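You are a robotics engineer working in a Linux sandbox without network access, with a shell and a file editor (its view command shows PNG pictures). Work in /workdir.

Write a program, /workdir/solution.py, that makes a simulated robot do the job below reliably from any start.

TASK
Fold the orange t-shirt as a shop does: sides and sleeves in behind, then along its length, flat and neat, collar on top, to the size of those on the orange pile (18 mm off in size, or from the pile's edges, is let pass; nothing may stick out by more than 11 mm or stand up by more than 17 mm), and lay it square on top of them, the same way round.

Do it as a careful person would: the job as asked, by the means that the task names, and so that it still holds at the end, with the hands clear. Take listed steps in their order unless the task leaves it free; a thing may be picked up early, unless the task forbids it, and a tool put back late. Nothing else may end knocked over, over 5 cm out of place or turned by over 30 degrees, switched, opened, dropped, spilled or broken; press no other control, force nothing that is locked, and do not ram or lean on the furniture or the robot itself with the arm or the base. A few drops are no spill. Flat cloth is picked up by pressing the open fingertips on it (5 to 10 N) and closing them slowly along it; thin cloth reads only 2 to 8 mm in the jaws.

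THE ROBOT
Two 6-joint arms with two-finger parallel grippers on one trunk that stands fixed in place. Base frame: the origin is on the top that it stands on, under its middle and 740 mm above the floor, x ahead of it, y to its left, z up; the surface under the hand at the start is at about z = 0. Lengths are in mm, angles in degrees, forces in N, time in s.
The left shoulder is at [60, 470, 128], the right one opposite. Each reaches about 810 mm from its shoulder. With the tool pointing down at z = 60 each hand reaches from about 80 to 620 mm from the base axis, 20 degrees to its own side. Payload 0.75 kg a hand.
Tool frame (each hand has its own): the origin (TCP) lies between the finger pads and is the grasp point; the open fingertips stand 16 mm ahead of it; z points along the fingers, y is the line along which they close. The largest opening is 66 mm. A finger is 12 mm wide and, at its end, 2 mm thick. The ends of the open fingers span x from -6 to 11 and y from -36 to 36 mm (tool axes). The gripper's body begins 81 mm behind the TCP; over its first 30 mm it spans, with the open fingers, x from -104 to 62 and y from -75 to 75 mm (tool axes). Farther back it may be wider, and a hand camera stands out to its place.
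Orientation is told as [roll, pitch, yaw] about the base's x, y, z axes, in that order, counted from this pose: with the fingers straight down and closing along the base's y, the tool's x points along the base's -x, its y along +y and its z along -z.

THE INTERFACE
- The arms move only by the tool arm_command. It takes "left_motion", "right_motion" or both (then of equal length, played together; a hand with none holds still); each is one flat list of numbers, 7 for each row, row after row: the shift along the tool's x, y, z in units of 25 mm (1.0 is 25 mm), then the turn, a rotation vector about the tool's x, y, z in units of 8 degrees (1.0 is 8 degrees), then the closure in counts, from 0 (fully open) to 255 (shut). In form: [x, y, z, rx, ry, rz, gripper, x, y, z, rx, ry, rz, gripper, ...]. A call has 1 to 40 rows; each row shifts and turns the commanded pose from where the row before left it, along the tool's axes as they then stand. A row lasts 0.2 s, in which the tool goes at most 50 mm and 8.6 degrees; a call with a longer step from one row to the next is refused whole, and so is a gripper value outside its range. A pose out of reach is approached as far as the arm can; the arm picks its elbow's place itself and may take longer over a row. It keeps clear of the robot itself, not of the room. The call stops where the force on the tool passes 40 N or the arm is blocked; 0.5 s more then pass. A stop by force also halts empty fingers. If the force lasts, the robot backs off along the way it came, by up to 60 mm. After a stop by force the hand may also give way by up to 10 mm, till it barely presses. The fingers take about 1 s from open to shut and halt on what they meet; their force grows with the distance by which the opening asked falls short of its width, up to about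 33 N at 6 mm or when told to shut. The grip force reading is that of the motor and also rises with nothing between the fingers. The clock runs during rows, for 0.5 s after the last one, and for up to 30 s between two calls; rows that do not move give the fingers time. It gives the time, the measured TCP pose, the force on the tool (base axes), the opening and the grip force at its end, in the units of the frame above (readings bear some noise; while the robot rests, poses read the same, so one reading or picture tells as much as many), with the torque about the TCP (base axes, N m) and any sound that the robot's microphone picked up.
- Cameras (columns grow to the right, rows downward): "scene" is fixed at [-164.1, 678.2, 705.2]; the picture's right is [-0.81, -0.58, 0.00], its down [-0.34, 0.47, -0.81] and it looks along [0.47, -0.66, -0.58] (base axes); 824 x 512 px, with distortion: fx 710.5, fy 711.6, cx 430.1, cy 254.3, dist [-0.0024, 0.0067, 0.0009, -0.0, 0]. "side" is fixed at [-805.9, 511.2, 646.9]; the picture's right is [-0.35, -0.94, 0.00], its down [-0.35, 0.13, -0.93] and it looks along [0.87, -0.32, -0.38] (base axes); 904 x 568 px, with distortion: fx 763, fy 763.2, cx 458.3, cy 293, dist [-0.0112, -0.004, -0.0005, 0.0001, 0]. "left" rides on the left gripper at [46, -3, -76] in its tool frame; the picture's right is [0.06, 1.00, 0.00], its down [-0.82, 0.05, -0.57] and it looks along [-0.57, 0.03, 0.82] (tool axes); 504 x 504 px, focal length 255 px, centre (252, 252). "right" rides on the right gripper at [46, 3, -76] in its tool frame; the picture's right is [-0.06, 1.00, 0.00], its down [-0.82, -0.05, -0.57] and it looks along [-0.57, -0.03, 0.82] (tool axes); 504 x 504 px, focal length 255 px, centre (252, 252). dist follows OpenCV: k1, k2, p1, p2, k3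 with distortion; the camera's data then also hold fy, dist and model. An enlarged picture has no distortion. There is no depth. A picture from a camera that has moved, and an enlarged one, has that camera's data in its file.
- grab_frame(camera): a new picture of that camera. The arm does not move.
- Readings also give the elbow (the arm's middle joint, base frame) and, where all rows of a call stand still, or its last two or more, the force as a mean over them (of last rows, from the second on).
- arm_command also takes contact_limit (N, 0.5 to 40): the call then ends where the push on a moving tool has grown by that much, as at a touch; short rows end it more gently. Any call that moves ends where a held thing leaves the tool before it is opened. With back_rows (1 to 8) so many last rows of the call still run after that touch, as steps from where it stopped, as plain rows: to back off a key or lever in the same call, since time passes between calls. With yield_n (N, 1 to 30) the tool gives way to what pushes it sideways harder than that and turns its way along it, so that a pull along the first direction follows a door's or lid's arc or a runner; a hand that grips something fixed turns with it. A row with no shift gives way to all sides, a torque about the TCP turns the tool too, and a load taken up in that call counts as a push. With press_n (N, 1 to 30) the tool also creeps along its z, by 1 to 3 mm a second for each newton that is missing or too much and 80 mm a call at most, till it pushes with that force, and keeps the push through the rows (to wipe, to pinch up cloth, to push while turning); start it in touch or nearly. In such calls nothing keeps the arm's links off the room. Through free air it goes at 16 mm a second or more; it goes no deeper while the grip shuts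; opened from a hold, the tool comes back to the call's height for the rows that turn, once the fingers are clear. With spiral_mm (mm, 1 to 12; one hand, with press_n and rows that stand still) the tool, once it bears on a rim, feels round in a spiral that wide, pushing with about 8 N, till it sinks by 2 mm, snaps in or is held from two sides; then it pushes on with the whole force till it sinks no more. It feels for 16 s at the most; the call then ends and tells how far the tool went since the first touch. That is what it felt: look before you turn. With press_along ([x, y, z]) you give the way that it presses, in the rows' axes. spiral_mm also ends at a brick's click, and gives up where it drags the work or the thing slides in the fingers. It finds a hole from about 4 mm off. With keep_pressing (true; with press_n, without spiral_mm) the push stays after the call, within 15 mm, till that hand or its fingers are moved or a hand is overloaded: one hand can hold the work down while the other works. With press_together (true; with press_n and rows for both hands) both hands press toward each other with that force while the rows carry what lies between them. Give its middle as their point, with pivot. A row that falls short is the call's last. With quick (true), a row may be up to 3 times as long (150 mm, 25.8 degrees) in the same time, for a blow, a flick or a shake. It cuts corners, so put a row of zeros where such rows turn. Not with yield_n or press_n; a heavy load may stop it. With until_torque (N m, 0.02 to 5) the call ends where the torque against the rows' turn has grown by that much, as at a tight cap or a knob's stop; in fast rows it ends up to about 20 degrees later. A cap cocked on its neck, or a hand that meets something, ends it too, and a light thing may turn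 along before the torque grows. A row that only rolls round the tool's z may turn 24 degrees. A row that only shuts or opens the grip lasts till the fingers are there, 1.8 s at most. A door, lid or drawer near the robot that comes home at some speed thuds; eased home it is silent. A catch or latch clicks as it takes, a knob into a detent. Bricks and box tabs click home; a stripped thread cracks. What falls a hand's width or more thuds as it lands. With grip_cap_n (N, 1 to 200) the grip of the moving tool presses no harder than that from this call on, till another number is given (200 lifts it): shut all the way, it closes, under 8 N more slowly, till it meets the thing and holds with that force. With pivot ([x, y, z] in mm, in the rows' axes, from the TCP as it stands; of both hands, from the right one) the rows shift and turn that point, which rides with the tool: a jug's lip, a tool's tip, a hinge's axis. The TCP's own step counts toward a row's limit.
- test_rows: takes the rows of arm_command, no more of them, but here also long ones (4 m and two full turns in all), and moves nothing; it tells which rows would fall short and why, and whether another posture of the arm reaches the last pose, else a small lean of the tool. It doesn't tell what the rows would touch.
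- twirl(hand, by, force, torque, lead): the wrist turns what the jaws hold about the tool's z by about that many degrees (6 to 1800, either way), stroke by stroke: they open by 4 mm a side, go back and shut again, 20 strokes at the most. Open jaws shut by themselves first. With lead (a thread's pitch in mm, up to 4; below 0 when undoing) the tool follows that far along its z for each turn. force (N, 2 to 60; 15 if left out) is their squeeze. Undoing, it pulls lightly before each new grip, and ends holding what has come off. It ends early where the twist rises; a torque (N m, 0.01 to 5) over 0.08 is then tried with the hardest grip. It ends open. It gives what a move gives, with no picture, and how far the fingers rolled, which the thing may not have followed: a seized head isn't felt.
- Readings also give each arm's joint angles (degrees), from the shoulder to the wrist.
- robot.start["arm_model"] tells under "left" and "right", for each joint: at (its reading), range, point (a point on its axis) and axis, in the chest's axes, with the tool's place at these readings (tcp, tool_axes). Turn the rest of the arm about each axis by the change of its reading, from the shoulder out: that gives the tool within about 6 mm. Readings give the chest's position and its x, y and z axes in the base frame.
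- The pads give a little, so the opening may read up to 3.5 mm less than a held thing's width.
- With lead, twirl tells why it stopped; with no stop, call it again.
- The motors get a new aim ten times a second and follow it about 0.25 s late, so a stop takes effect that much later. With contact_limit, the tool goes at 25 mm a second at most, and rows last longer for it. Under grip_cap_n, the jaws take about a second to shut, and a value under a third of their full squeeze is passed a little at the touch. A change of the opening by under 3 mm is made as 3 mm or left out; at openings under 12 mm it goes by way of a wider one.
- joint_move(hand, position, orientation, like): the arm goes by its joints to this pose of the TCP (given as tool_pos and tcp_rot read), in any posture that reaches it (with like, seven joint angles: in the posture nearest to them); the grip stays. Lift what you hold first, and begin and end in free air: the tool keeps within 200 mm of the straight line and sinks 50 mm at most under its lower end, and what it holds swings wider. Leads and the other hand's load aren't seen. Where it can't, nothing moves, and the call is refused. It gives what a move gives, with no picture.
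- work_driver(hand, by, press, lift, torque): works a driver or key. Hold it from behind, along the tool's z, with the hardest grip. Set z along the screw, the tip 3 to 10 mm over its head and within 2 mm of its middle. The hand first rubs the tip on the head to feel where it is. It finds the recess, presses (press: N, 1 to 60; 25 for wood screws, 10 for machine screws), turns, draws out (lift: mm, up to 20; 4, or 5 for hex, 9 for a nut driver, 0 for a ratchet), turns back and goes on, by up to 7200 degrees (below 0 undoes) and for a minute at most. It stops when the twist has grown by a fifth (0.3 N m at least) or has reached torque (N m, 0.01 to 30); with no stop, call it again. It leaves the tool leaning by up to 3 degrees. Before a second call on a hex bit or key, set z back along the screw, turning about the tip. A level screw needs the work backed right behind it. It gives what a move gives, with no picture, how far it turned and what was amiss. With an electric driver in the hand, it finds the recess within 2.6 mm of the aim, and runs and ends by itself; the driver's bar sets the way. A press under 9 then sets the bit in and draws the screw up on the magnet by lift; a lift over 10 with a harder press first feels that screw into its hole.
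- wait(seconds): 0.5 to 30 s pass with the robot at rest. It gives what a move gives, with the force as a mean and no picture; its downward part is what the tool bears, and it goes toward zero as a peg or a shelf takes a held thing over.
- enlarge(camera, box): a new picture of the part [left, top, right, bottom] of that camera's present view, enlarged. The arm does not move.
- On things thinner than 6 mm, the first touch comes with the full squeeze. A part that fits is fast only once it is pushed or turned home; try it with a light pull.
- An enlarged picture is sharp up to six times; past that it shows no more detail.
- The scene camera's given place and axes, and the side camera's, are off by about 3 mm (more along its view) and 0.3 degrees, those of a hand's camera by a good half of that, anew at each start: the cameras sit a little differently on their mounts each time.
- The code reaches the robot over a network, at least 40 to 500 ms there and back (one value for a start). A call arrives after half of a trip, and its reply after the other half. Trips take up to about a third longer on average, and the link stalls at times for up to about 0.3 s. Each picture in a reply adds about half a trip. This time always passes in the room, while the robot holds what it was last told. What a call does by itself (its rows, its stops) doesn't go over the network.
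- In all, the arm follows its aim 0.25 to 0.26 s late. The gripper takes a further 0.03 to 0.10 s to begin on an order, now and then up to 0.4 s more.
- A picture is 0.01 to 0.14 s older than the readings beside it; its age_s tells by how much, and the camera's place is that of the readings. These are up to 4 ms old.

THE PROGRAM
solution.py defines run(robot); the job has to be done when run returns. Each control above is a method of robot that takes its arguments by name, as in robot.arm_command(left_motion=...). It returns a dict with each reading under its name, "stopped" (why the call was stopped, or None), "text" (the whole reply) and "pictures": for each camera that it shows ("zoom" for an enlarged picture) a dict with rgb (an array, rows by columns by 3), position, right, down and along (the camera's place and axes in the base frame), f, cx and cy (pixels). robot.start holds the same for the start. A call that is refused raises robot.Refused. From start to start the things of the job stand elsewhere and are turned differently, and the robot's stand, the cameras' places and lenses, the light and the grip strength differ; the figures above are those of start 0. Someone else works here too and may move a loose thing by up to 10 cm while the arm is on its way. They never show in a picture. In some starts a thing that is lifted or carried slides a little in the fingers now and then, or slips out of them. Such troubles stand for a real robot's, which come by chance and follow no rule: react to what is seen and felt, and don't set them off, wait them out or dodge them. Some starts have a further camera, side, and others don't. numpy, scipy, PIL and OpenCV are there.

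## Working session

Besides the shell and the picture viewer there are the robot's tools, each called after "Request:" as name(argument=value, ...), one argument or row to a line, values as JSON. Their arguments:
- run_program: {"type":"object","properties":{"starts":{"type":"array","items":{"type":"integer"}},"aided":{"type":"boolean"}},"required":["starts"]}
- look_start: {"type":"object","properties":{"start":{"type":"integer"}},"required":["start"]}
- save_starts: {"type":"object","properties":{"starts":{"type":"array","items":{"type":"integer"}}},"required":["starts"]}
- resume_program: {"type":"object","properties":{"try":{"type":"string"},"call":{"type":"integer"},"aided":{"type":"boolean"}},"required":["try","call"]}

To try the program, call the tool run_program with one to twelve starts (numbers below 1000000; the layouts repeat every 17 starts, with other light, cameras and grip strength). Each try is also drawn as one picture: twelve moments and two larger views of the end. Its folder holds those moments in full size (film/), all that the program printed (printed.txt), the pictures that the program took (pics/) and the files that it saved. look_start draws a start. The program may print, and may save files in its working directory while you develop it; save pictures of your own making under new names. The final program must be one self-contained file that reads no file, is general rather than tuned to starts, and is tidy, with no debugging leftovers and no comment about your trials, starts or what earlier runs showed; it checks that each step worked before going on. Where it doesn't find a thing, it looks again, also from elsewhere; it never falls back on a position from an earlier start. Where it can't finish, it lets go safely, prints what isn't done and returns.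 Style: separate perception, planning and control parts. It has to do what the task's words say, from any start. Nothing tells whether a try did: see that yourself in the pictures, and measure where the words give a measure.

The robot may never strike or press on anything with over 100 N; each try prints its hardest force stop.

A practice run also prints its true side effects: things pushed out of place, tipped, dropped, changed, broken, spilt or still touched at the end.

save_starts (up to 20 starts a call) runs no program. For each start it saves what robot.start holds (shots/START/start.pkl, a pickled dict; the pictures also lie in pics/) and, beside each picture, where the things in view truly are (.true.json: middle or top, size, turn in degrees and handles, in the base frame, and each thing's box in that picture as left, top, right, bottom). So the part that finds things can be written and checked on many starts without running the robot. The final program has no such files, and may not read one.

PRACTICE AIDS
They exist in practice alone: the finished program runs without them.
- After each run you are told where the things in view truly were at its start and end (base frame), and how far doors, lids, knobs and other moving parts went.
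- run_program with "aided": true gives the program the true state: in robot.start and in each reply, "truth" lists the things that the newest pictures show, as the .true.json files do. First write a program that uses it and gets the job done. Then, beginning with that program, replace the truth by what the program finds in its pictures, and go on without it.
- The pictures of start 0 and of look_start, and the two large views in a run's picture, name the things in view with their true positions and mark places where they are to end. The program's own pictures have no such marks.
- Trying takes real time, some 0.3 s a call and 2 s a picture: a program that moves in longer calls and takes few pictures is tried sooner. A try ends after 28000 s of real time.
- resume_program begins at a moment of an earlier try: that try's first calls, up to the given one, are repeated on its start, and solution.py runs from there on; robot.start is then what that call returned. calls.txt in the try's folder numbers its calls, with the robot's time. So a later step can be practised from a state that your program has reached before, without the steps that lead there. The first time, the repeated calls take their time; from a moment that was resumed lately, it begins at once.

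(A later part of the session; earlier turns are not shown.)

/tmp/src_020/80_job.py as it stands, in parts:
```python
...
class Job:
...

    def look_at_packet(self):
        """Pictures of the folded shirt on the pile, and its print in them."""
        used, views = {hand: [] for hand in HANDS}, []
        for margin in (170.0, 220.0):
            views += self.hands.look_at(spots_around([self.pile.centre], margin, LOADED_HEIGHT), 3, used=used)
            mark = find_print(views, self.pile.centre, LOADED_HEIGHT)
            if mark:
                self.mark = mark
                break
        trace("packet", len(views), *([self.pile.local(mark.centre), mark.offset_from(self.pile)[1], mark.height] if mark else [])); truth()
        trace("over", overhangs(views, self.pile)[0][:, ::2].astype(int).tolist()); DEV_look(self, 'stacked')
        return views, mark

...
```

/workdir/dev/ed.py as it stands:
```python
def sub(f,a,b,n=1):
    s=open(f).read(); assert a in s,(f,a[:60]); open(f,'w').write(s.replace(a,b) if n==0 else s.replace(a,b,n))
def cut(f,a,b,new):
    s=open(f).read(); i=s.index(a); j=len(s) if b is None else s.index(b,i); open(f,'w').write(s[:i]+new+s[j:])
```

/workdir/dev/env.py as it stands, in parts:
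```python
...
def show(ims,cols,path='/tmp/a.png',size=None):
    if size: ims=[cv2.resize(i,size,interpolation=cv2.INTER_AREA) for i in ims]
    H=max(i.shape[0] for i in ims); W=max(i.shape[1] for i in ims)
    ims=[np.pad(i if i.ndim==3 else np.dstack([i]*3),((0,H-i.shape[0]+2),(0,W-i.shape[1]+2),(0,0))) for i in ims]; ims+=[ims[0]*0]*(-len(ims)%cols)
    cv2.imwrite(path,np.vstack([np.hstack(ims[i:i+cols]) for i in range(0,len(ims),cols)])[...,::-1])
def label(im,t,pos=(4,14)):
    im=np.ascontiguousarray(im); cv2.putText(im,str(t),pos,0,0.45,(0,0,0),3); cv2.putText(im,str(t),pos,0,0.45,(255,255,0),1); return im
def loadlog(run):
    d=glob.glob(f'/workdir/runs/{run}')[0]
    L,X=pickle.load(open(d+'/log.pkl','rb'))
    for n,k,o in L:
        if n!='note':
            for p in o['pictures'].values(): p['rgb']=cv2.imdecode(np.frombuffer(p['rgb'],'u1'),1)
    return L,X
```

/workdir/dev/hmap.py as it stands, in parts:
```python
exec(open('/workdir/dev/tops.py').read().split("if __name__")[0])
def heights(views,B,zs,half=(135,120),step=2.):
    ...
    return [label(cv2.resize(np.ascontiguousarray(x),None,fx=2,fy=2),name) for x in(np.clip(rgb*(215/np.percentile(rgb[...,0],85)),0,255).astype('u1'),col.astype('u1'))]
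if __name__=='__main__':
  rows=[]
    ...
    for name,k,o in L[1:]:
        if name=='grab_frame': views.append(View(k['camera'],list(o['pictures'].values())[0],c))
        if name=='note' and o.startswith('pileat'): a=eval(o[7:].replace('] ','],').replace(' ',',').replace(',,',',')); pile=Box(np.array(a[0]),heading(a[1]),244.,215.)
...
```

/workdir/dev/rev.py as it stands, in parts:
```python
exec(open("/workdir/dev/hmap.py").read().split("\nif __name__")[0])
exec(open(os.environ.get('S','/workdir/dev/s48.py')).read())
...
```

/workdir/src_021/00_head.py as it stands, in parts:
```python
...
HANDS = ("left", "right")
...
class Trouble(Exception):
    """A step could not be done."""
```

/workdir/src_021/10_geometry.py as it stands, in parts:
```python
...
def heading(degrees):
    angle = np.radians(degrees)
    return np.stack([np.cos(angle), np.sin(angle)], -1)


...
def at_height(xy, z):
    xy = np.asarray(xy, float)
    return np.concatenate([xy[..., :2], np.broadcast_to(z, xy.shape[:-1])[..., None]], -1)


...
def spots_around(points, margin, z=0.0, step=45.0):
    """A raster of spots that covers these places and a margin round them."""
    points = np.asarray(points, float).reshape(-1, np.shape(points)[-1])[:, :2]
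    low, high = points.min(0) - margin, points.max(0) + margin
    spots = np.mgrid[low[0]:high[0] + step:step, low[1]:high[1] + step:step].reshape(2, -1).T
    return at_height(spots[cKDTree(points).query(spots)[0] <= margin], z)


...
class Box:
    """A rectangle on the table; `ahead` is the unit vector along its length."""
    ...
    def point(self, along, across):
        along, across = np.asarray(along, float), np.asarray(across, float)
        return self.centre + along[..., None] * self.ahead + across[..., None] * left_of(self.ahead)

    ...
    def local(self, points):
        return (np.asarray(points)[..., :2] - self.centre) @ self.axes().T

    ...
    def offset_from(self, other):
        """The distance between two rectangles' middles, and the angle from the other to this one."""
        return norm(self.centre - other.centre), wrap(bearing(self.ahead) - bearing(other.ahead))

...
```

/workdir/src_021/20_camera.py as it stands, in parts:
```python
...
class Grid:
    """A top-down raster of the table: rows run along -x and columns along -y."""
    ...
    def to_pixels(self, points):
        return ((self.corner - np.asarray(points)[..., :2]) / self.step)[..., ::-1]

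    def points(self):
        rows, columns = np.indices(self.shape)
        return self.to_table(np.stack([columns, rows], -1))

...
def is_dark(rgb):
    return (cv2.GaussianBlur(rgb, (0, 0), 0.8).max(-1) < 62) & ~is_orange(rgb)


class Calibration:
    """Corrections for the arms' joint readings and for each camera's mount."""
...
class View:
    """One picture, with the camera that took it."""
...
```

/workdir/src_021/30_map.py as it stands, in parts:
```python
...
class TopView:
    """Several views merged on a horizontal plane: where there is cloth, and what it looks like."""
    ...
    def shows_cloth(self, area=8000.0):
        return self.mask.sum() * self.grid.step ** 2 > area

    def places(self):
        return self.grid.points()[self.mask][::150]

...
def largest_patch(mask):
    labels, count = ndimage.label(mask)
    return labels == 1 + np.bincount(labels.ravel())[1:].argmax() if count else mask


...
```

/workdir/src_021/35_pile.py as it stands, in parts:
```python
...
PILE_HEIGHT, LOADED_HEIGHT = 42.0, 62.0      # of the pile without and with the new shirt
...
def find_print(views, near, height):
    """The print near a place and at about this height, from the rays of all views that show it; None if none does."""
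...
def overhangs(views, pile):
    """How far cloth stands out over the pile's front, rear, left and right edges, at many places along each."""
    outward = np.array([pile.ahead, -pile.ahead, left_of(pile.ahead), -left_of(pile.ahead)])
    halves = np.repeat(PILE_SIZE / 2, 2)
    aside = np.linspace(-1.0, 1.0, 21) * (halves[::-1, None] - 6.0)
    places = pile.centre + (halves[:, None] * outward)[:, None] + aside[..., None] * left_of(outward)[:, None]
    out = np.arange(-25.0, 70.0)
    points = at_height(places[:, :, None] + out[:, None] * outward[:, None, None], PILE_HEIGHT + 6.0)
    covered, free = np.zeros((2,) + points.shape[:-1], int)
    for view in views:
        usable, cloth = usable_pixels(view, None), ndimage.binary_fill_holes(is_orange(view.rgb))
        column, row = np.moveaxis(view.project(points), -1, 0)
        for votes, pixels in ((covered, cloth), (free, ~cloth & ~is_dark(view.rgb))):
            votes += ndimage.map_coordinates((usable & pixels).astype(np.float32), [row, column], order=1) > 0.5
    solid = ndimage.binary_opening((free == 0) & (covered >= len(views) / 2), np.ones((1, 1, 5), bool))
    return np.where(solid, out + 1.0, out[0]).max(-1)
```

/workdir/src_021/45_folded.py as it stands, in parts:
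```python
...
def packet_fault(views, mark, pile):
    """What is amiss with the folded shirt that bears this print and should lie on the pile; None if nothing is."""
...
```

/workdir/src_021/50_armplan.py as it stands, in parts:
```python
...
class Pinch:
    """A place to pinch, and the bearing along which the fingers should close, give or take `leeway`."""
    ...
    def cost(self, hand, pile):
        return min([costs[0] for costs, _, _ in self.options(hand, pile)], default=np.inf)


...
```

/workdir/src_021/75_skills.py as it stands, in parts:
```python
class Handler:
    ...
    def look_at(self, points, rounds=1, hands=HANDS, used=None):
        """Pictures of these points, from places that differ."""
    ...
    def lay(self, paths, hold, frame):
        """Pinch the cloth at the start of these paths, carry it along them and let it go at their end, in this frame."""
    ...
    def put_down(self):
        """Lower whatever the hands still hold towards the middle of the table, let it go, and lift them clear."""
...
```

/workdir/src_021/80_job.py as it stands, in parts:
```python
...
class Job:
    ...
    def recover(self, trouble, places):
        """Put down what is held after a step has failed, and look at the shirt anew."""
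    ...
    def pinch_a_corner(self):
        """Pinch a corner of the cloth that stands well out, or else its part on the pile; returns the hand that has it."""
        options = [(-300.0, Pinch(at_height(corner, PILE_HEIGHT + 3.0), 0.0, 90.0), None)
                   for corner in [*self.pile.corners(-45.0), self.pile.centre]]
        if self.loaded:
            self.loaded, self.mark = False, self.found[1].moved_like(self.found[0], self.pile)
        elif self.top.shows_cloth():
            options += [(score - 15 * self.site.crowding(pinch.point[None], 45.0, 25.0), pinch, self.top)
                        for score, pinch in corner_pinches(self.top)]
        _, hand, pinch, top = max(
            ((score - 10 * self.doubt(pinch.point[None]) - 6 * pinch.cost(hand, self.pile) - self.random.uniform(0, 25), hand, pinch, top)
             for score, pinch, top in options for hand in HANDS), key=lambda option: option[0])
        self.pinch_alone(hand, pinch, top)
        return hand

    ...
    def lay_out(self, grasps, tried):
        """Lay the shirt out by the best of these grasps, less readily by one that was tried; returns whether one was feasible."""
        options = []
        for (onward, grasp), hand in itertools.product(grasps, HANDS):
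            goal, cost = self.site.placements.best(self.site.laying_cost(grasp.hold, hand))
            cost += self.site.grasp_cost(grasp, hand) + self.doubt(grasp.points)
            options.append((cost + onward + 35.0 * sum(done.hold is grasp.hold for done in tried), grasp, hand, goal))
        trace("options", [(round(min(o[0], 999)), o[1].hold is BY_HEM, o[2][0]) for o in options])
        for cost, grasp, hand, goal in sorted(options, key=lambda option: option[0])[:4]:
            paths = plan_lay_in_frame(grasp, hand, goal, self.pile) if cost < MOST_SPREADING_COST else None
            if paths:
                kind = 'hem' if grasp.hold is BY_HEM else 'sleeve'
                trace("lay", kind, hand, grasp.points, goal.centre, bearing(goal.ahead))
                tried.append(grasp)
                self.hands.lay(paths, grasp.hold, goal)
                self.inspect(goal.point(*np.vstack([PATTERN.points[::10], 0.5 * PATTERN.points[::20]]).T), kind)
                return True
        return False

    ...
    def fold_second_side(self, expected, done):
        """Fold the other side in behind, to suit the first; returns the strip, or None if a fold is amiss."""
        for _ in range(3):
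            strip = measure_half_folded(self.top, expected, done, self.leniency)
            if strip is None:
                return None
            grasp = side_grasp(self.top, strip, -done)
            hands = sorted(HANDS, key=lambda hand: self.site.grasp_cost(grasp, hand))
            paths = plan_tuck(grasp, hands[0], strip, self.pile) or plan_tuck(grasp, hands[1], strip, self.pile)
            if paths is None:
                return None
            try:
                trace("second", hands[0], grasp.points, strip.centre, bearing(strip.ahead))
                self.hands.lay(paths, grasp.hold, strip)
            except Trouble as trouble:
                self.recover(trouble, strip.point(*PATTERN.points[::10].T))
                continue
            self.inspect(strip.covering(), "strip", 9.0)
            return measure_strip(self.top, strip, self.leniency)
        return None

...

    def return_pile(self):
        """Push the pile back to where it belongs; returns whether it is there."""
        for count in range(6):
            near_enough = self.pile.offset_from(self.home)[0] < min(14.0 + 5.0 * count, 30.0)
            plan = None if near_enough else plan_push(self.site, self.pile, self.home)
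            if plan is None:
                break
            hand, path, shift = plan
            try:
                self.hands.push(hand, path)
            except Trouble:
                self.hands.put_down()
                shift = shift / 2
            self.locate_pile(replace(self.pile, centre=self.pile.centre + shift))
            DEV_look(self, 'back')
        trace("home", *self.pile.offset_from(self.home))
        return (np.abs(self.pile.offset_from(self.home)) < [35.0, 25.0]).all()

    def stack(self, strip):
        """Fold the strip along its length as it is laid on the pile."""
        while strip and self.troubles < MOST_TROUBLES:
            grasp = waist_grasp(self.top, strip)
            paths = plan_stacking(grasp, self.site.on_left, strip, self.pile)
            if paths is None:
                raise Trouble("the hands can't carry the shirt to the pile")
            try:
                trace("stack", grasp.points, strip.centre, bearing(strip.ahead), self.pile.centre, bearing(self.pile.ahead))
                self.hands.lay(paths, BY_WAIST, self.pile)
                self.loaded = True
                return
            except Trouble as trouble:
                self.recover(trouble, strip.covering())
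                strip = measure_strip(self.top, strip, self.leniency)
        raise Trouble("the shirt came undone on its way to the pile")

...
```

```bash
cd /workdir; export OMP_NUM_THREADS=1; cat > dev/ovh.py <<'E'
exec(open('/workdir/dev/hmap.py').read().split("if __name__")[0])
def lastpacket(run):
    L,X=loadlog(run); c=Calibration(L[0][2]); c.values=X.get('cal',c.values); views=[]; out=[]
    for name,k,o in L[1:]:
        if name=='grab_frame': views.append(View(k['camera'],list(o['pictures'].values())[0],c))
        if name=='note' and o.startswith('pileat'): a=eval(o[7:].replace('] ','],').replace(' ',',').replace(',,',',')); pile=Box(np.array(a[0]),heading(a[1]),244.,215.)
        if name=='note' and o.startswith('packet'): out.append((views[-int(o.split()[1]):],pile))
    return out
if __name__=='__main__':
  for run in sys.argv[1:]:
    views,pile=lastpacket(run)[-1]; o=overhangs(views,pile); print(run,len(views))
    for n,r in zip('FBLR',o): print('  ',n,' '.join(f'{int(x):3d}' for x in r))
E
python3 dev/ovh.py 019_start11 019_start15 019_start2 019_start4 019_start9 021_start24 021_start27 021_start34 021_start40 021_start46 021_start48; cat dev/packets.py; grep -h -E "^# (strip|regular)" runs/021*/trace.txt | head -50
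```

```text
# usage: packets.py px tags run-globs : top view and the enlarged pictures at these tags
exec(open('/workdir/dev/tops.py').read().split("if __name__")[0])
px=int(sys.argv[1]); tags=sys.argv[2].split(','); rows=[]
for run in [r.split('/')[-1] for p in sys.argv[3:] for r in sorted(glob.glob('/workdir/runs/'+p),key=lambda r:int(r.split('start')[1]))]:
    L,X=loadlog(run); c=Calibration(L[0][2]); c.values=X.get('cal',c.values); views=[]; zooms=[]; truth={}; m=4; n=0
    for name,k,o in L[1:]:
        n+=name!='note'
        if name=='grab_frame': views.append(View(k['camera'],list(o['pictures'].values())[0],c)); zooms=[]
        if name=='enlarge': zooms.append(o['pictures']['zoom']['rgb'])
        if name in('grab_frame','enlarge'):
            for t in o.get('truth') or []: truth[t['name'][:3]+str(t['centre'][2]>20 or t['name'][0]=='o')]=t
        if name=='note' and o.startswith(('inspect','pileat')): m=int(o.split()[-1])
        if name=='note' and o.startswith('zoomed') and o.split()[1] in tags:
            tag=o.split()[1]; t=truth['oraTrue']; final=tag not in('first','strip'); p=truth.get('folTrue')
            if final: B=Box(np.array(p['centre'][:2]),heading(p['yaw']+90.),244.,215.); size=340.
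            else: H=np.array(t['own_corners'][:2]).mean(0)[:2]; N=np.array(t['neck'][:2]); B=Box((H+N)/2+7*unit(N-H),unit(N-H),484.,215.); size=560.
            g=Grid((-size/2,-size/2),(size/2,size/2),size/px); P=at_height(B.point(*np.moveaxis(g.points(),-1,0)),52. if final else 8.)
            best=np.zeros(g.shape); im=np.zeros(g.shape+(3,),'u1')
            V_=views[-m:]; sc=[]
            for v in V_:
                q=v.project(P).astype('f4'); ok=cv2.remap(usable_pixels(v,None).astype('f4'),q,None,1)>0.9; s=v.position-at_height(B.centre,50.); w=ok*(ok.mean()**3*(s[2]/norm(s))**3+1e-6)
                im[w>best]=cv2.remap(v.rgb,q,None,cv2.INTER_CUBIC)[w>best]; best=np.maximum(best,w)
            im=np.clip(im*(215/np.percentile(im[...,0],85)),0,255).astype('u1')[:px,:px].copy()
            cv2.polylines(im,[g.to_pixels(B.local(B.corners())).round().astype(np.int32)],True,(0,255,255),1)
            for q,col in zip(t['own_corners']+[t['neck']],[(0,0,255)]*2+[(0,200,0)]*2+[(255,0,255)]): cv2.circle(im,tuple(g.to_pixels(B.local(np.array(q))).round().astype(int).tolist()),3,col,-1)
            row=[label(im,f"{run.split('start')[1]} {n} {tag} z{t['top_z']}")]
            for z in (zooms+[im*0]*2)[:int(os.environ.get('Z',2))]:
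                f=px/max(z.shape[:2]); z=cv2.resize(z,None,fx=f,fy=f,interpolation=cv2.INTER_AREA); row.append(np.clip(z*(215/max(np.percentile(z[...,0],85),1)),0,255).astype('u1'))
            rows+=row
k=int(os.environ.get('Z',2))+1; show(rows,1560//(px+2)//k*k)
# regular 482.5 201.0 2.2 [-2.3, -0.8]
# strip [206.1, 206.6] [0.2, 9.5]
# regular 481.5 206.4 8.4 [-2.3, -1.9]
# regular 466.5 201.0 1.9 [5.1, -9.9]
# strip [197.0, 189.2] [-8.8, -7.9]
# regular 476.5 192.7 3.2 [2.1, -6.2]
# regular 477.5 201.0 2.3 [3.5, 7.4]
# strip [199.2, 195.1] [-6.6, -2.0]
# regular 473.5 196.9 3.6 [3.1, 11.5]
# regular 475.0 201.0 5.2 [2.7, 2.0]
# strip [190.9, 185.3] [-15.0, -11.8]
# regular 478.0 187.8 14.9 [-1.0, -8.6]
# regular 473.0 201.0 6.9 [2.7, 2.5]
# strip [204.9, 194.3] [-0.9, -2.9]
# regular 473.0 199.0 3.1 [6.8, -8.5]
# regular 464.0 201.0 4.3 [-1.6, 1.2]
# regular 484.5 201.0 2.2 [-0.3, 3.1]
# strip [203.0, 192.7] [-2.9, -4.5]
# regular 481.0 197.2 2.7 [0.8, 2.4]
# regular 473.5 201.0 10.7 [1.1, 7.7]
# strip [209.3, 180.2] [3.5, -17.0]
# regular 471.0 193.1 18.2 None
# regular 476.0 201.0 1.3 [9.4, 9.9]
# strip [200.1, 194.2] [-5.8, -2.9]
# regular 476.5 196.8 1.9 [8.5, 3.2]Traceback (most recent call last):
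  File "/workdir/dev/ovh.py", line 1, in <module>
    exec(open('/workdir/dev/hmap.py').read().split("if __name__")[0])
    ~~~~^^^^^^^^^^^^^^^^^^^^^^^^^^^^^^^^^^^^^^^^^^^^^^^^^^^^^^^^^^^^^
  File "<string>", line 1
    exec(open('/workdir/dev/tops.py').read().split("
                                                   ^
SyntaxError: unterminated string literal (detected at line 1)
```

```bash
cd /workdir; export OMP_NUM_THREADS=1; sed -i "1s/.*/exec(open('\/workdir\/dev\/hmap.py').read().rsplit('if __name__',1)[0])/" dev/ovh.py;  python3 dev/ovh.py 019_start11 019_start15 019_start2 019_start4 019_start9 021_start24 021_start27 021_start34 021_start40 021_start46 021_start48;  Z=1 python3 dev/packets.py 256 stacked '019*' '021*'
```

```text
019_start11 6
   F -15 -14 -14 -10 -10  -3  -8 -12 -14 -18 -19 -25 -18 -20 -19 -13 -10 -11 -13 -16 -25
   B -25 -16  -8  -5  -4  -2   0  -1   0   1   2   2   2   2   3   2   2  -1  -1  -2 -25
   L -25 -14  -3   2  12   8   6   5   3   2   1   0  -2  -4  -5  -6  -6  -4  -8 -15 -25
   R  -7  -7  -6  -5  -4  -3  -3  -1   0   2   3   4   5   7   8  11  12  12   8   1 -25
019_start15 6
   F -25 -12 -13 -13 -11  -8  -4  -5 -10 -14 -16 -19 -20 -20 -16 -17 -14 -12 -15 -17 -17
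   B -25 -25  -7   1   1   3   3   4   4   4   4   4   3   3   3   1  -1  -2  -3  -4  -6
   L -25  -5   2  13  16  14  12   8   6   4   2   0  -2  -4  -7  -9 -11 -14 -13 -20 -25
   R  -6  -4  -3  -3  -4  -3  -1   0   3   2   3   3   4   6   7   8   7   6   4 -13 -25
019_start2 6
   F -25 -13 -11 -14 -16 -13  -8  -7 -13 -16 -18 -25 -20 -20 -25 -25 -25 -17 -16 -25 -25
   B  -4  -2  -1   0   1   1   3   3   4   3   3   3   3   2   1   0  -2  -5  -8 -11 -25
   L -25 -25   6  19  23  31  31  30  30  28  27  25  23  19  15  16  10   6   2   7  -1
   R -25 -12 -10 -10  -8  -7  -5  -6  -4  -5  -2  -1   0   0  -1  -2  -1  -2  -6 -11 -25
019_start4 6
   F -25 -25 -18 -14 -10  -9 -13 -17 -18 -19 -18 -19 -18 -20 -17  -8  -8 -11 -20 -25 -25
   B -25  -7  -1   2   4   6   6   6   6   6   6   6   5   5   2   2  -1  -4  -5  -6  -9
   L -25 -25 -11   2   6  10   7   8   8   7   6   5   2   1  -1  -4   0  -3  -5 -11 -17
   R -25   0   1   1   5   8   7  10  13  15  18  22  25  22  14  14   7   5  -7 -25 -25
019_start9 6
   F -25 -16 -11  -7  -9 -10 -13 -13 -15 -15 -15 -14 -13 -11  -6  -6 -11 -13 -11 -11 -12
   B -25  -6  -5  -4  -3  -2  -2  -1  -1  -1   0  -1  -1  -2  -3  -4  -5  -6  -6  -7 -14
   L -25  13  13  14  14  13  11  10   9   7   6   5   3   1  -2  -5  -6  -6  -8 -10 -25
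   R -25  -4  -1   0   4   5   7   9  10  12  14  13  13  14  14  13  12   9   3  -9 -25
021_start24 12
   F -25 -25 -25 -18 -25 -10  -7 -11 -13 -15 -16 -16 -15 -13  -4  -3 -10 -12 -15 -25 -25
   B -25 -12  -6  -6  -6  -6  -4  -3  -1  -1  -1  -2  -2  -4  -5  -5  -9  -9  -9  -8 -25
   L -25 -25  -9   7  14  14  12  11  12  11  10   8   4   2  -1  -3  -5  -7  -7 -13 -25
   R -25  -7  -8  -4  -2  -2  -1  -1   1  -1   0   6  10  13  17  17  15  10 -12 -25 -25
021_start27 12
   F -25 -25 -25 -25 -12  -6 -11 -13 -16 -17 -14 -11  -9  -6  -3 -10 -12 -13 -20 -25 -25
   B -25 -25 -14 -10  -8  -8  -6  -5  -4  -3  -1  -1  -1   0  -1  -1  -3  -4  -5  -6 -25
   L -25 -25  -7   5   6   3   0  -2  -1  -2  -3  -5  -7 -10 -12 -13 -14 -16 -17 -25 -25
   R -25  -8  -6  -7  -5  -3  -2   0 -25 -25 -25 -25 -25   4   3   1  -1  -3 -13 -25 -25
021_start34 6
   F -25 -13 -10  -8  -3  -1  -9 -12 -13 -13 -14 -14 -13 -13 -10  -4   0  -5 -14 -25 -25
   B -25 -14 -13 -12 -11 -10  -8  -6  -5  -4  -3  -3  -4  -6  -6  -6  -8  -8  -8  -9 -13
   L -25 -25 -16 -10  -7  -7  -7  -6  -6  -6  -4  -3  -4  -6  -7  -8 -11 -12  -9  -9 -25
   R -25  -4  -4  -4  -5  -5  -3  -2   0   1   2   3   4   4   5   7   9   8  -4  -9 -25
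021_start40 12
   F -15 -10  -8  -8  -6  -6   2  -5 -10 -14 -15 -19 -20 -25 -20 -18 -14 -19 -25 -25 -25
   B -25  -9  -3  -3  -3  -3  -3  -1  -1  -1  -2  -3  -3  -5  -5  -7  -7  -9 -11 -11 -10
   L -25 -25 -10  13  15  11   9   9  10   5   5   4   3   0  -2  -5  -6  -6  -8 -12 -19
   R -25   0   2   1   1   0   0   0   1   2   1   1   2   6   7   9  13  12   8  -1 -25
021_start46 6
   F -25 -25 -18 -13  -9  -7   3  -3  -6  -9 -12 -14 -25 -13  -7  -6  -5 -10 -13 -19 -25
   B -25 -14 -10  -9  -8  -7  -7  -6  -5 -11 -10  -7  -5  -3  -3  -2  -3  -3  -3  -4  -4
   L -25 -19  -1   1   1   2   2   2   2   1   0  -1  -2  -3  -4  -6  -8 -10  -8 -12 -25
   R  -1   3   4   4   1   0  -2  -3  -3  -3   0  11  14  12   1   0  -1  -5  -9 -25 -25
021_start48 12
   F -25 -25 -25 -17 -10 -14 -15 -18 -19 -25 -25 -25 -25 -25 -19 -13 -14 -14 -12 -25 -25
   B -25  -8  -4  -3  -1   0   3   3   3   4   5   5   5   3   4   3   2   0  -2  -4  -6
   L -25 -25 -14  -9  -5  -2  -2  -2  -5  -5  -7  -8  -9 -10 -10 -10 -10 -11 -12 -12 -17
   R -12  -3  -4  -2  -1   0   3   6   8  11  15  17  18  18  17  13   7   3 -15 -25 -25
```

View /tmp/a.png

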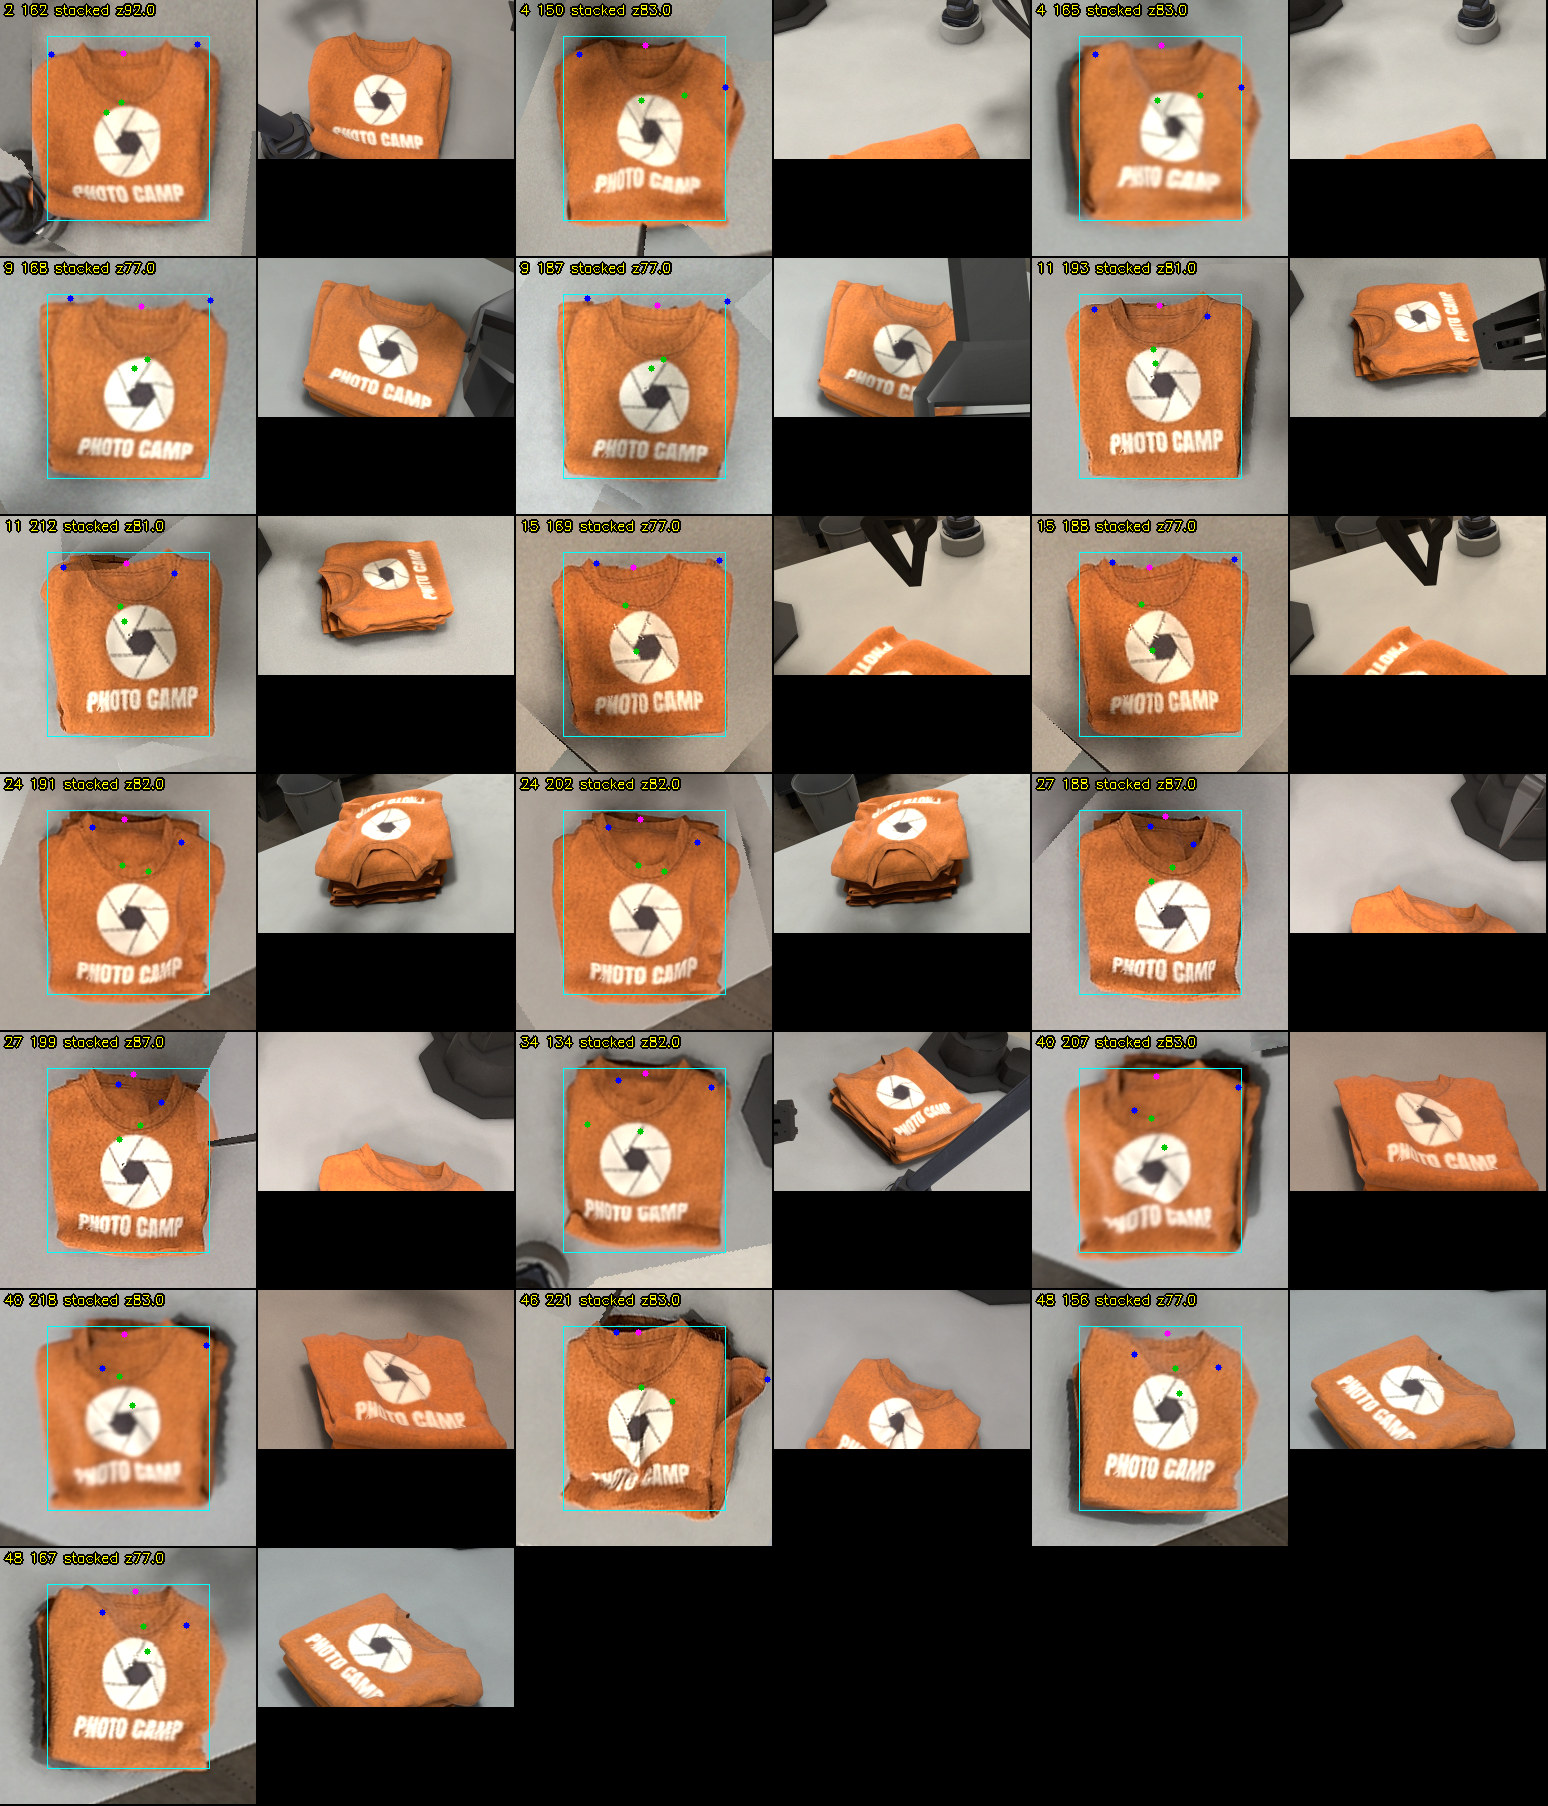

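```bash
cd /workdir; export OMP_NUM_THREADS=1; cat > /tmp/edit2.py <<'E'
exec(open('dev/ed.py').read())
f='src/80_job.py'
sub(f,'''                tried.append(grasp)
                self.hands.lay(paths, grasp.hold, goal)
''','''                self.hands.lay(paths, grasp.hold, goal)
                tried.append(grasp)
''')
sub(f,'''                laid = seen and not spoilt and self.lay_out(seen, tried) or None
''','''                laid = self.lay_out(seen, tried) if seen and not spoilt else None
''')
sub(f,'''            except Trouble as trouble:
                self.recover(trouble, self.top.places())
''','''            except Trouble as trouble:
                laid = None
                self.recover(trouble, self.top.places())
''')
sub(f,"if self.top.shows_cloth() and not self.loaded:","if self.top.shows_cloth():")
sub(f,'''                self.loaded = True
                self.mark = replace(self.mark, height=LOADED_HEIGHT)
''','''                self.loaded, self.top, self.mark = True, TopView([]), replace(self.mark, height=LOADED_HEIGHT)
''')
cut(f,'    def look_at_packet(','    def return_pile(','''    def look_at_packet(self, used=None):
        return self.hands.look_at(spots_around([self.pile.centre], 170.0, LOADED_HEIGHT), 3, used=used)

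    def pat_humps(self, views):
        """Press down the humps that these views show on the folded shirt; returns whether there were any."""
        humps = find_humps(top_surface(views, self.pile), 10.0)
        for hump in humps:
            pat = Pinch(at_height(hump, PILE_HEIGHT + 12.0), 0.0, 90.0)
            hand = min(HANDS, key=lambda hand: pat.cost(hand, self.pile))
            trace("pat", self.pile.local(hump), hump[2])  #dev
            try:
                self.hands.pat(hand, fingertip_pose(pat.point, *pat.posture(hand, self.pile)))
            except Trouble:
                self.hands.put_down()
        return bool(humps)

    def smooth_packet(self):
        """Flatten the folded shirt and check it, twice if it seems amiss; raises Trouble if it is."""
        used, views = {hand: [] for hand in HANDS}, []
        for _ in range(2):
            views += self.look_at_packet(used)
            DEV_packet(self, views, 'stacked')  #dev
            if self.pat_humps(views):
                used = {hand: [] for hand in HANDS}
                views = self.look_at_packet(used)
                DEV_packet(self, views, 'patted')  #dev
            mark = find_print(views, self.pile.centre, LOADED_HEIGHT)
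            self.mark = replace(mark, ahead=self.pile.ahead) if mark else self.mark
            fault = packet_fault(views, mark, self.pile)
            trace("packet", len(views), fault, *([self.pile.local(mark.centre), mark.offset_from(self.pile)[1], mark.height] if mark else []))  #dev
            if fault is None:
                return
        raise Trouble(fault)

''')
sub(f,"def look_at_packet(self, used=None):","def look_at_packet(self, used):")
E
python3 /tmp/edit2.py; cat > /tmp/p.py <<'E'
exec(open('/workdir/dev/ovh.py').read().rsplit('if __name__',1)[0])
def trace(*a): print('   ',*a)
ims=[]
for run in sys.argv[1:]:
    views,pile=lastpacket(run)[-1]; views=views[:6]; t=time.time(); mark=find_print(views,pile.centre,62.); print(run,packet_fault(views,mark,pile),round(time.time()-t,1))
    S=top_surface(views,pile); H=find_humps(S,10.); print('    humps',[(pile.local(h).round(),h[2]) for h in H],np.percentile(S[:,2],[10,50,90,99,100]))
    g=Grid((-135,-120),(135,120),2.); im=np.zeros(g.shape+(3,),'u1'); c,r=g.to_pixels(pile.local(S)).round().astype(int).T
    im[r,c]=cv2.applyColorMap(np.clip((S[:,2:]-40)/55*255,0,255).astype('u1'),cv2.COLORMAP_TURBO)[:,0,::-1]
    for h in H: cv2.circle(im,tuple(g.to_pixels(pile.local(h)).round().astype(int).tolist()),3,(255,255,255),1)
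    ims.append(label(cv2.resize(im,None,fx=2,fy=2),run[4:]))
show(ims,6)
E
python3 /tmp/p.py 019_start11 019_start15 019_start2 019_start4 019_start9 021_start24 021_start27 021_start34 021_start40 021_start46 021_start48
```

```text
    over [-8.  2.  8. 12.] [-12.   2.   2.   5.] [ 2. -4.  4. 18.]
    surface 9823 [58.5 69.  78.  81.  81. ]
019_start11 None 0.7
    humps [(array([16., 76.]), np.float64(79.5)), (array([-36.,  89.]), np.float64(79.5)), (array([46., 36.]), np.float64(79.5))] [58.5 69.  78.  81.  81. ]
    over [-5.  4. 14.  7.] [-13.   3.   4.   4.] [-4.  5. 11. 13.]
019_start15 the shirt reaches too far over the pile's edges 0.5
    humps [(array([-0., 19.]), np.float64(73.5)), (array([-20.,  86.]), np.float64(73.5))] [49.5 63.  69.  73.5 75. ]
    over [-8.  3. 31.  0.] [-16.   3.  25.  -2.] [-3.  0. 28.  4.]
019_start2 the shirt reaches too far over the pile's edges 0.5
    humps [(array([ 44., -70.]), np.float64(81.0)), (array([-108.,   63.]), np.float64(76.5)), (array([ -6., -55.]), np.float64(72.0))] [54.  60.  69.  79.5 81. ]
    over [-8.  6.  8. 22.] [-16.   6.   6.  14.] [-2.  6.  9. 30.]
019_start4 the shirt reaches too far over the pile's edges 0.5
    humps [(array([-20., -93.]), np.float64(91.5)), (array([-86.,  90.]), np.float64(82.5)), (array([18., 76.]), np.float64(79.5))] [54.  67.5 78.  82.5 91.5]
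    over [-6. -1. 14. 14.] [-11.  -2.  10.  12.] [-5. -2. 15. 23.]
019_start9 the shirt reaches too far over the pile's edges 0.4
    humps [(array([14., 76.]), np.float64(76.5)), (array([ 14., -10.]), np.float64(76.5))] [58.5 66.  75.  76.5 78. ]
    over [-4.  0. 14. 18.] [-12.  -1.  10.   6.] [ 0.  1. 13. 25.]
021_start24 the shirt reaches too far over the pile's edges 0.4
    humps [(array([ 16., -58.]), np.float64(87.0)), (array([76., 78.]), np.float64(87.0))] [63.  73.5 81.  84.  88.5]
    over [-6.  0.  5.  3.] [-12.  -3.  -2.  -3.] [-1.  3.  6.  3.]
    surface 8966 [60.  67.5 79.5 84.  84. ]
021_start27 None 0.6
    humps [(array([ 32., -22.]), np.float64(84.0)), (array([-102.,  -46.]), np.float64(81.0)), (array([-16., -59.]), np.float64(78.0))] [60.  67.5 79.5 84.  84. ]
    over [-3. -3. -4. 34.] [-10.  -6.  -6.   3.] [ 0. -4.  2. 48.]
021_start34 the shirt reaches too far over the pile's edges 0.5
    humps [] [61.5 72.  78.  79.5 81. ]
    over [-2.  1. 17. 12.] [-9.  0.  9.  2.] [-1.  7. 15. 20.]
021_start40 the shirt reaches too far over the pile's edges 0.5
    humps [(array([-20.,  72.]), np.float64(94.5)), (array([24., 26.]), np.float64(79.5)), (array([-12., -80.]), np.float64(81.0))] [54.  64.5 78.  81.  96. ]
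    over [-3. -3.  2. 28.] [-9. -4.  1.  4.] [ 1.  1.  6. 42.]
021_start46 the shirt reaches too far over the pile's edges 0.5
    humps [(array([-108.,   11.]), np.float64(90.0)), (array([-52.,  93.]), np.float64(82.5)), (array([-46.,  -1.]), np.float64(79.5))] [57. 66. 78. 84. 90.]
    over [-11.  20.  -2.  18.] [-17.   5.  -7.  11.] [-3. 34. -6. 24.]
021_start48 the shirt reaches too far over the pile's edges 0.5
    humps [(array([-22., -94.]), np.float64(84.0)), (array([46., 49.]), np.float64(76.5))] [58.5 66.  73.5 76.5 84. ]
```

View /tmp/a.png

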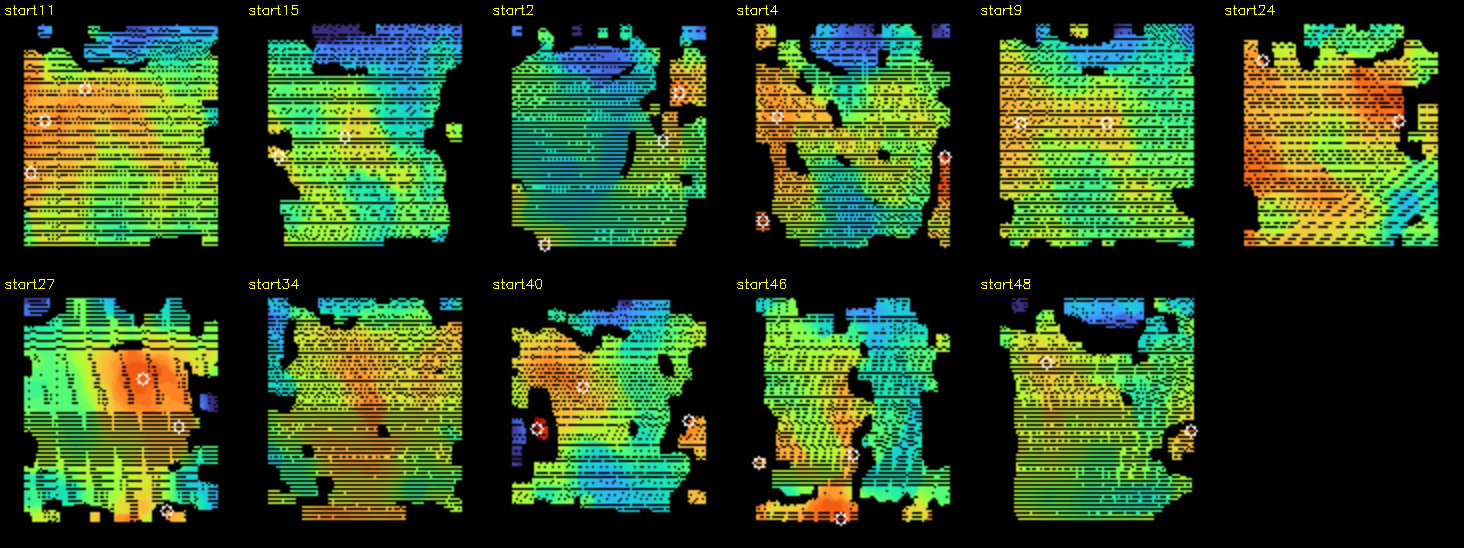

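```bash
cd /workdir; export OMP_NUM_THREADS=1; cat > /tmp/edit3.py <<'E'
exec(open('dev/ed.py').read())
f='src/35_pile.py'
sub(f,'''    covered, free = np.zeros((2,) + points.shape[:-1], int)
''','''    covered, free, dark = np.zeros((3,) + points.shape[:-1], int)
''')
sub(f,'''((covered, cloth), (free, ~cloth & ~is_dark(view.rgb))):''','''((covered, cloth), (free, ~cloth & ~is_dark(view.rgb)), (dark, ~cloth & is_dark(view.rgb))):''')
sub(f,'''(free == 0) & (covered >= len(views) / 2)''','''(free == 0) & (dark <= len(views) // 10) & (covered >= len(views) / 2)''')
sub(f,'''    return at_height(places, ndimage.median_filter(heights, 5))[ndimage.binary_opening(sure, np.ones((5, 5), bool))]''',
'''    return at_height(places, ndimage.median_filter(heights, 7))[largest_patch(ndimage.binary_opening(sure, np.ones((7, 7), bool)))]''')
sub(f,"sure = (agreement.max(0) > 0.2)","sure = (agreement.max(0) > 0.25)")
f='src/80_job.py'
sub(f,'''            pat = Pinch(at_height(hump, PILE_HEIGHT + 12.0), 0.0, 90.0)
''','''            place = self.pile.point(*np.clip(self.pile.local(hump), 32.0 - PILE_SIZE / 2, PILE_SIZE / 2 - 32.0))
            pat = Pinch(at_height(place, PILE_HEIGHT + 12.0), 0.0, 90.0)
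''')
E
python3 /tmp/edit3.py; python3 /tmp/p.py 019_start11 019_start15 019_start2 019_start4 019_start9 021_start24 021_start27 021_start34 021_start40 021_start46 021_start48
```

```text
    over [-8.  2.  8. 12.] [-12.   2.   2.   5.] [ 2. -4. -6. 18.]
    surface 9638 [58.5 69.  78.  81.  81. ]
019_start11 None 0.8
    humps [(array([14., 78.]), np.float64(79.5)), (array([-36.,  91.]), np.float64(79.5)), (array([64., 88.]), np.float64(79.5))] [58.5 69.  78.  81.  81. ]
    over [-5.  4. 14.  7.] [-13.   3.   4.   4.] [-5.  5. -1. 13.]
019_start15 the shirt reaches too far over the pile's edges 0.7
    humps [(array([ 2., 19.]), np.float64(73.5)), (array([-22.,  81.]), np.float64(73.5))] [49.5 63.  69.  73.5 75. ]
    over [-8.  3. 31.  0.] [-16.   3.  25.  -2.] [-4.  0. 28.  3.]
019_start2 the shirt reaches too far over the pile's edges 0.6
    humps [(array([ 14., -61.]), np.float64(76.5)), (array([-108.,   63.]), np.float64(76.5)), (array([-110.,  -56.]), np.float64(72.0))] [55.5 60.  67.5 75.  78. ]
    over [-8.  6.  8. 22.] [-16.   6.   6.  14.] [-2.  6. -4. 30.]
019_start4 the shirt reaches too far over the pile's edges 0.7
    humps [(array([16., 78.]), np.float64(79.5)), (array([-34.,  74.]), np.float64(79.5)), (array([24., 27.]), np.float64(76.5))] [54.  66.  76.5 79.5 79.5]
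    over [-6. -1. 14. 14.] [-11.  -2.  10.  12.] [-5. -2. -1. 23.]
019_start9 the shirt reaches too far over the pile's edges 0.7
    humps [(array([16., 76.]), np.float64(76.5)), (array([ 14., -10.]), np.float64(76.5))] [58.5 66.  75.  76.5 78. ]
    over [-4.  0. 13. 18.] [-12.  -1.   7.   6.] [ 0.  1. -4. 25.]
021_start24 the shirt reaches too far over the pile's edges 0.7
    humps [(array([ 18., -63.]), np.float64(88.5))] [63.  73.5 81.  84.  88.5]
    over [-6.  0.  5.  3.] [-12.  -3.  -2.  -3.] [-1.  3. -3.  3.]
    surface 8478 [60.  67.5 79.5 84.  84. ]
021_start27 None 0.9
    humps [(array([ 32., -22.]), np.float64(84.0)), (array([-104.,  -13.]), np.float64(81.0)), (array([ -8., -65.]), np.float64(79.5))] [60.  67.5 79.5 84.  84. ]
    over [-3. -3. -4.  8.] [-10.  -6.  -6.   3.] [-8. -4. -6.  5.]
    surface 8609 [61.5 72.  78.  79.5 81. ]
021_start34 None 0.9
    humps [] [61.5 72.  78.  79.5 81. ]
    over [-2.  1. 15. 12.] [-9.  0.  9.  2.] [-6.  7. -1. 13.]
021_start40 the shirt reaches too far over the pile's edges 0.7
    humps [(array([34., 50.]), np.float64(81.0)), (array([-2., 14.]), np.float64(75.0)), (array([76., 77.]), np.float64(73.5))] [55.5 63.  76.5 81.  81. ]
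    over [-3. -3.  2. 28.] [-9. -4.  1.  4.] [-3.  1. -2. 42.]
021_start46 the shirt reaches too far over the pile's edges 0.7
    humps [(array([-110.,   12.]), np.float64(90.0)), (array([-98.,  94.]), np.float64(81.0)), (array([-22.,  15.]), np.float64(78.0))] [57.  64.5 76.5 84.  90. ]
    over [-11.   8.  -2.  18.] [-17.   5.  -7.  11.] [-3. -1. -6. 24.]
021_start48 the shirt reaches too far over the pile's edges 0.7
    humps [] [61.5 67.5 73.5 75.  76.5]
```

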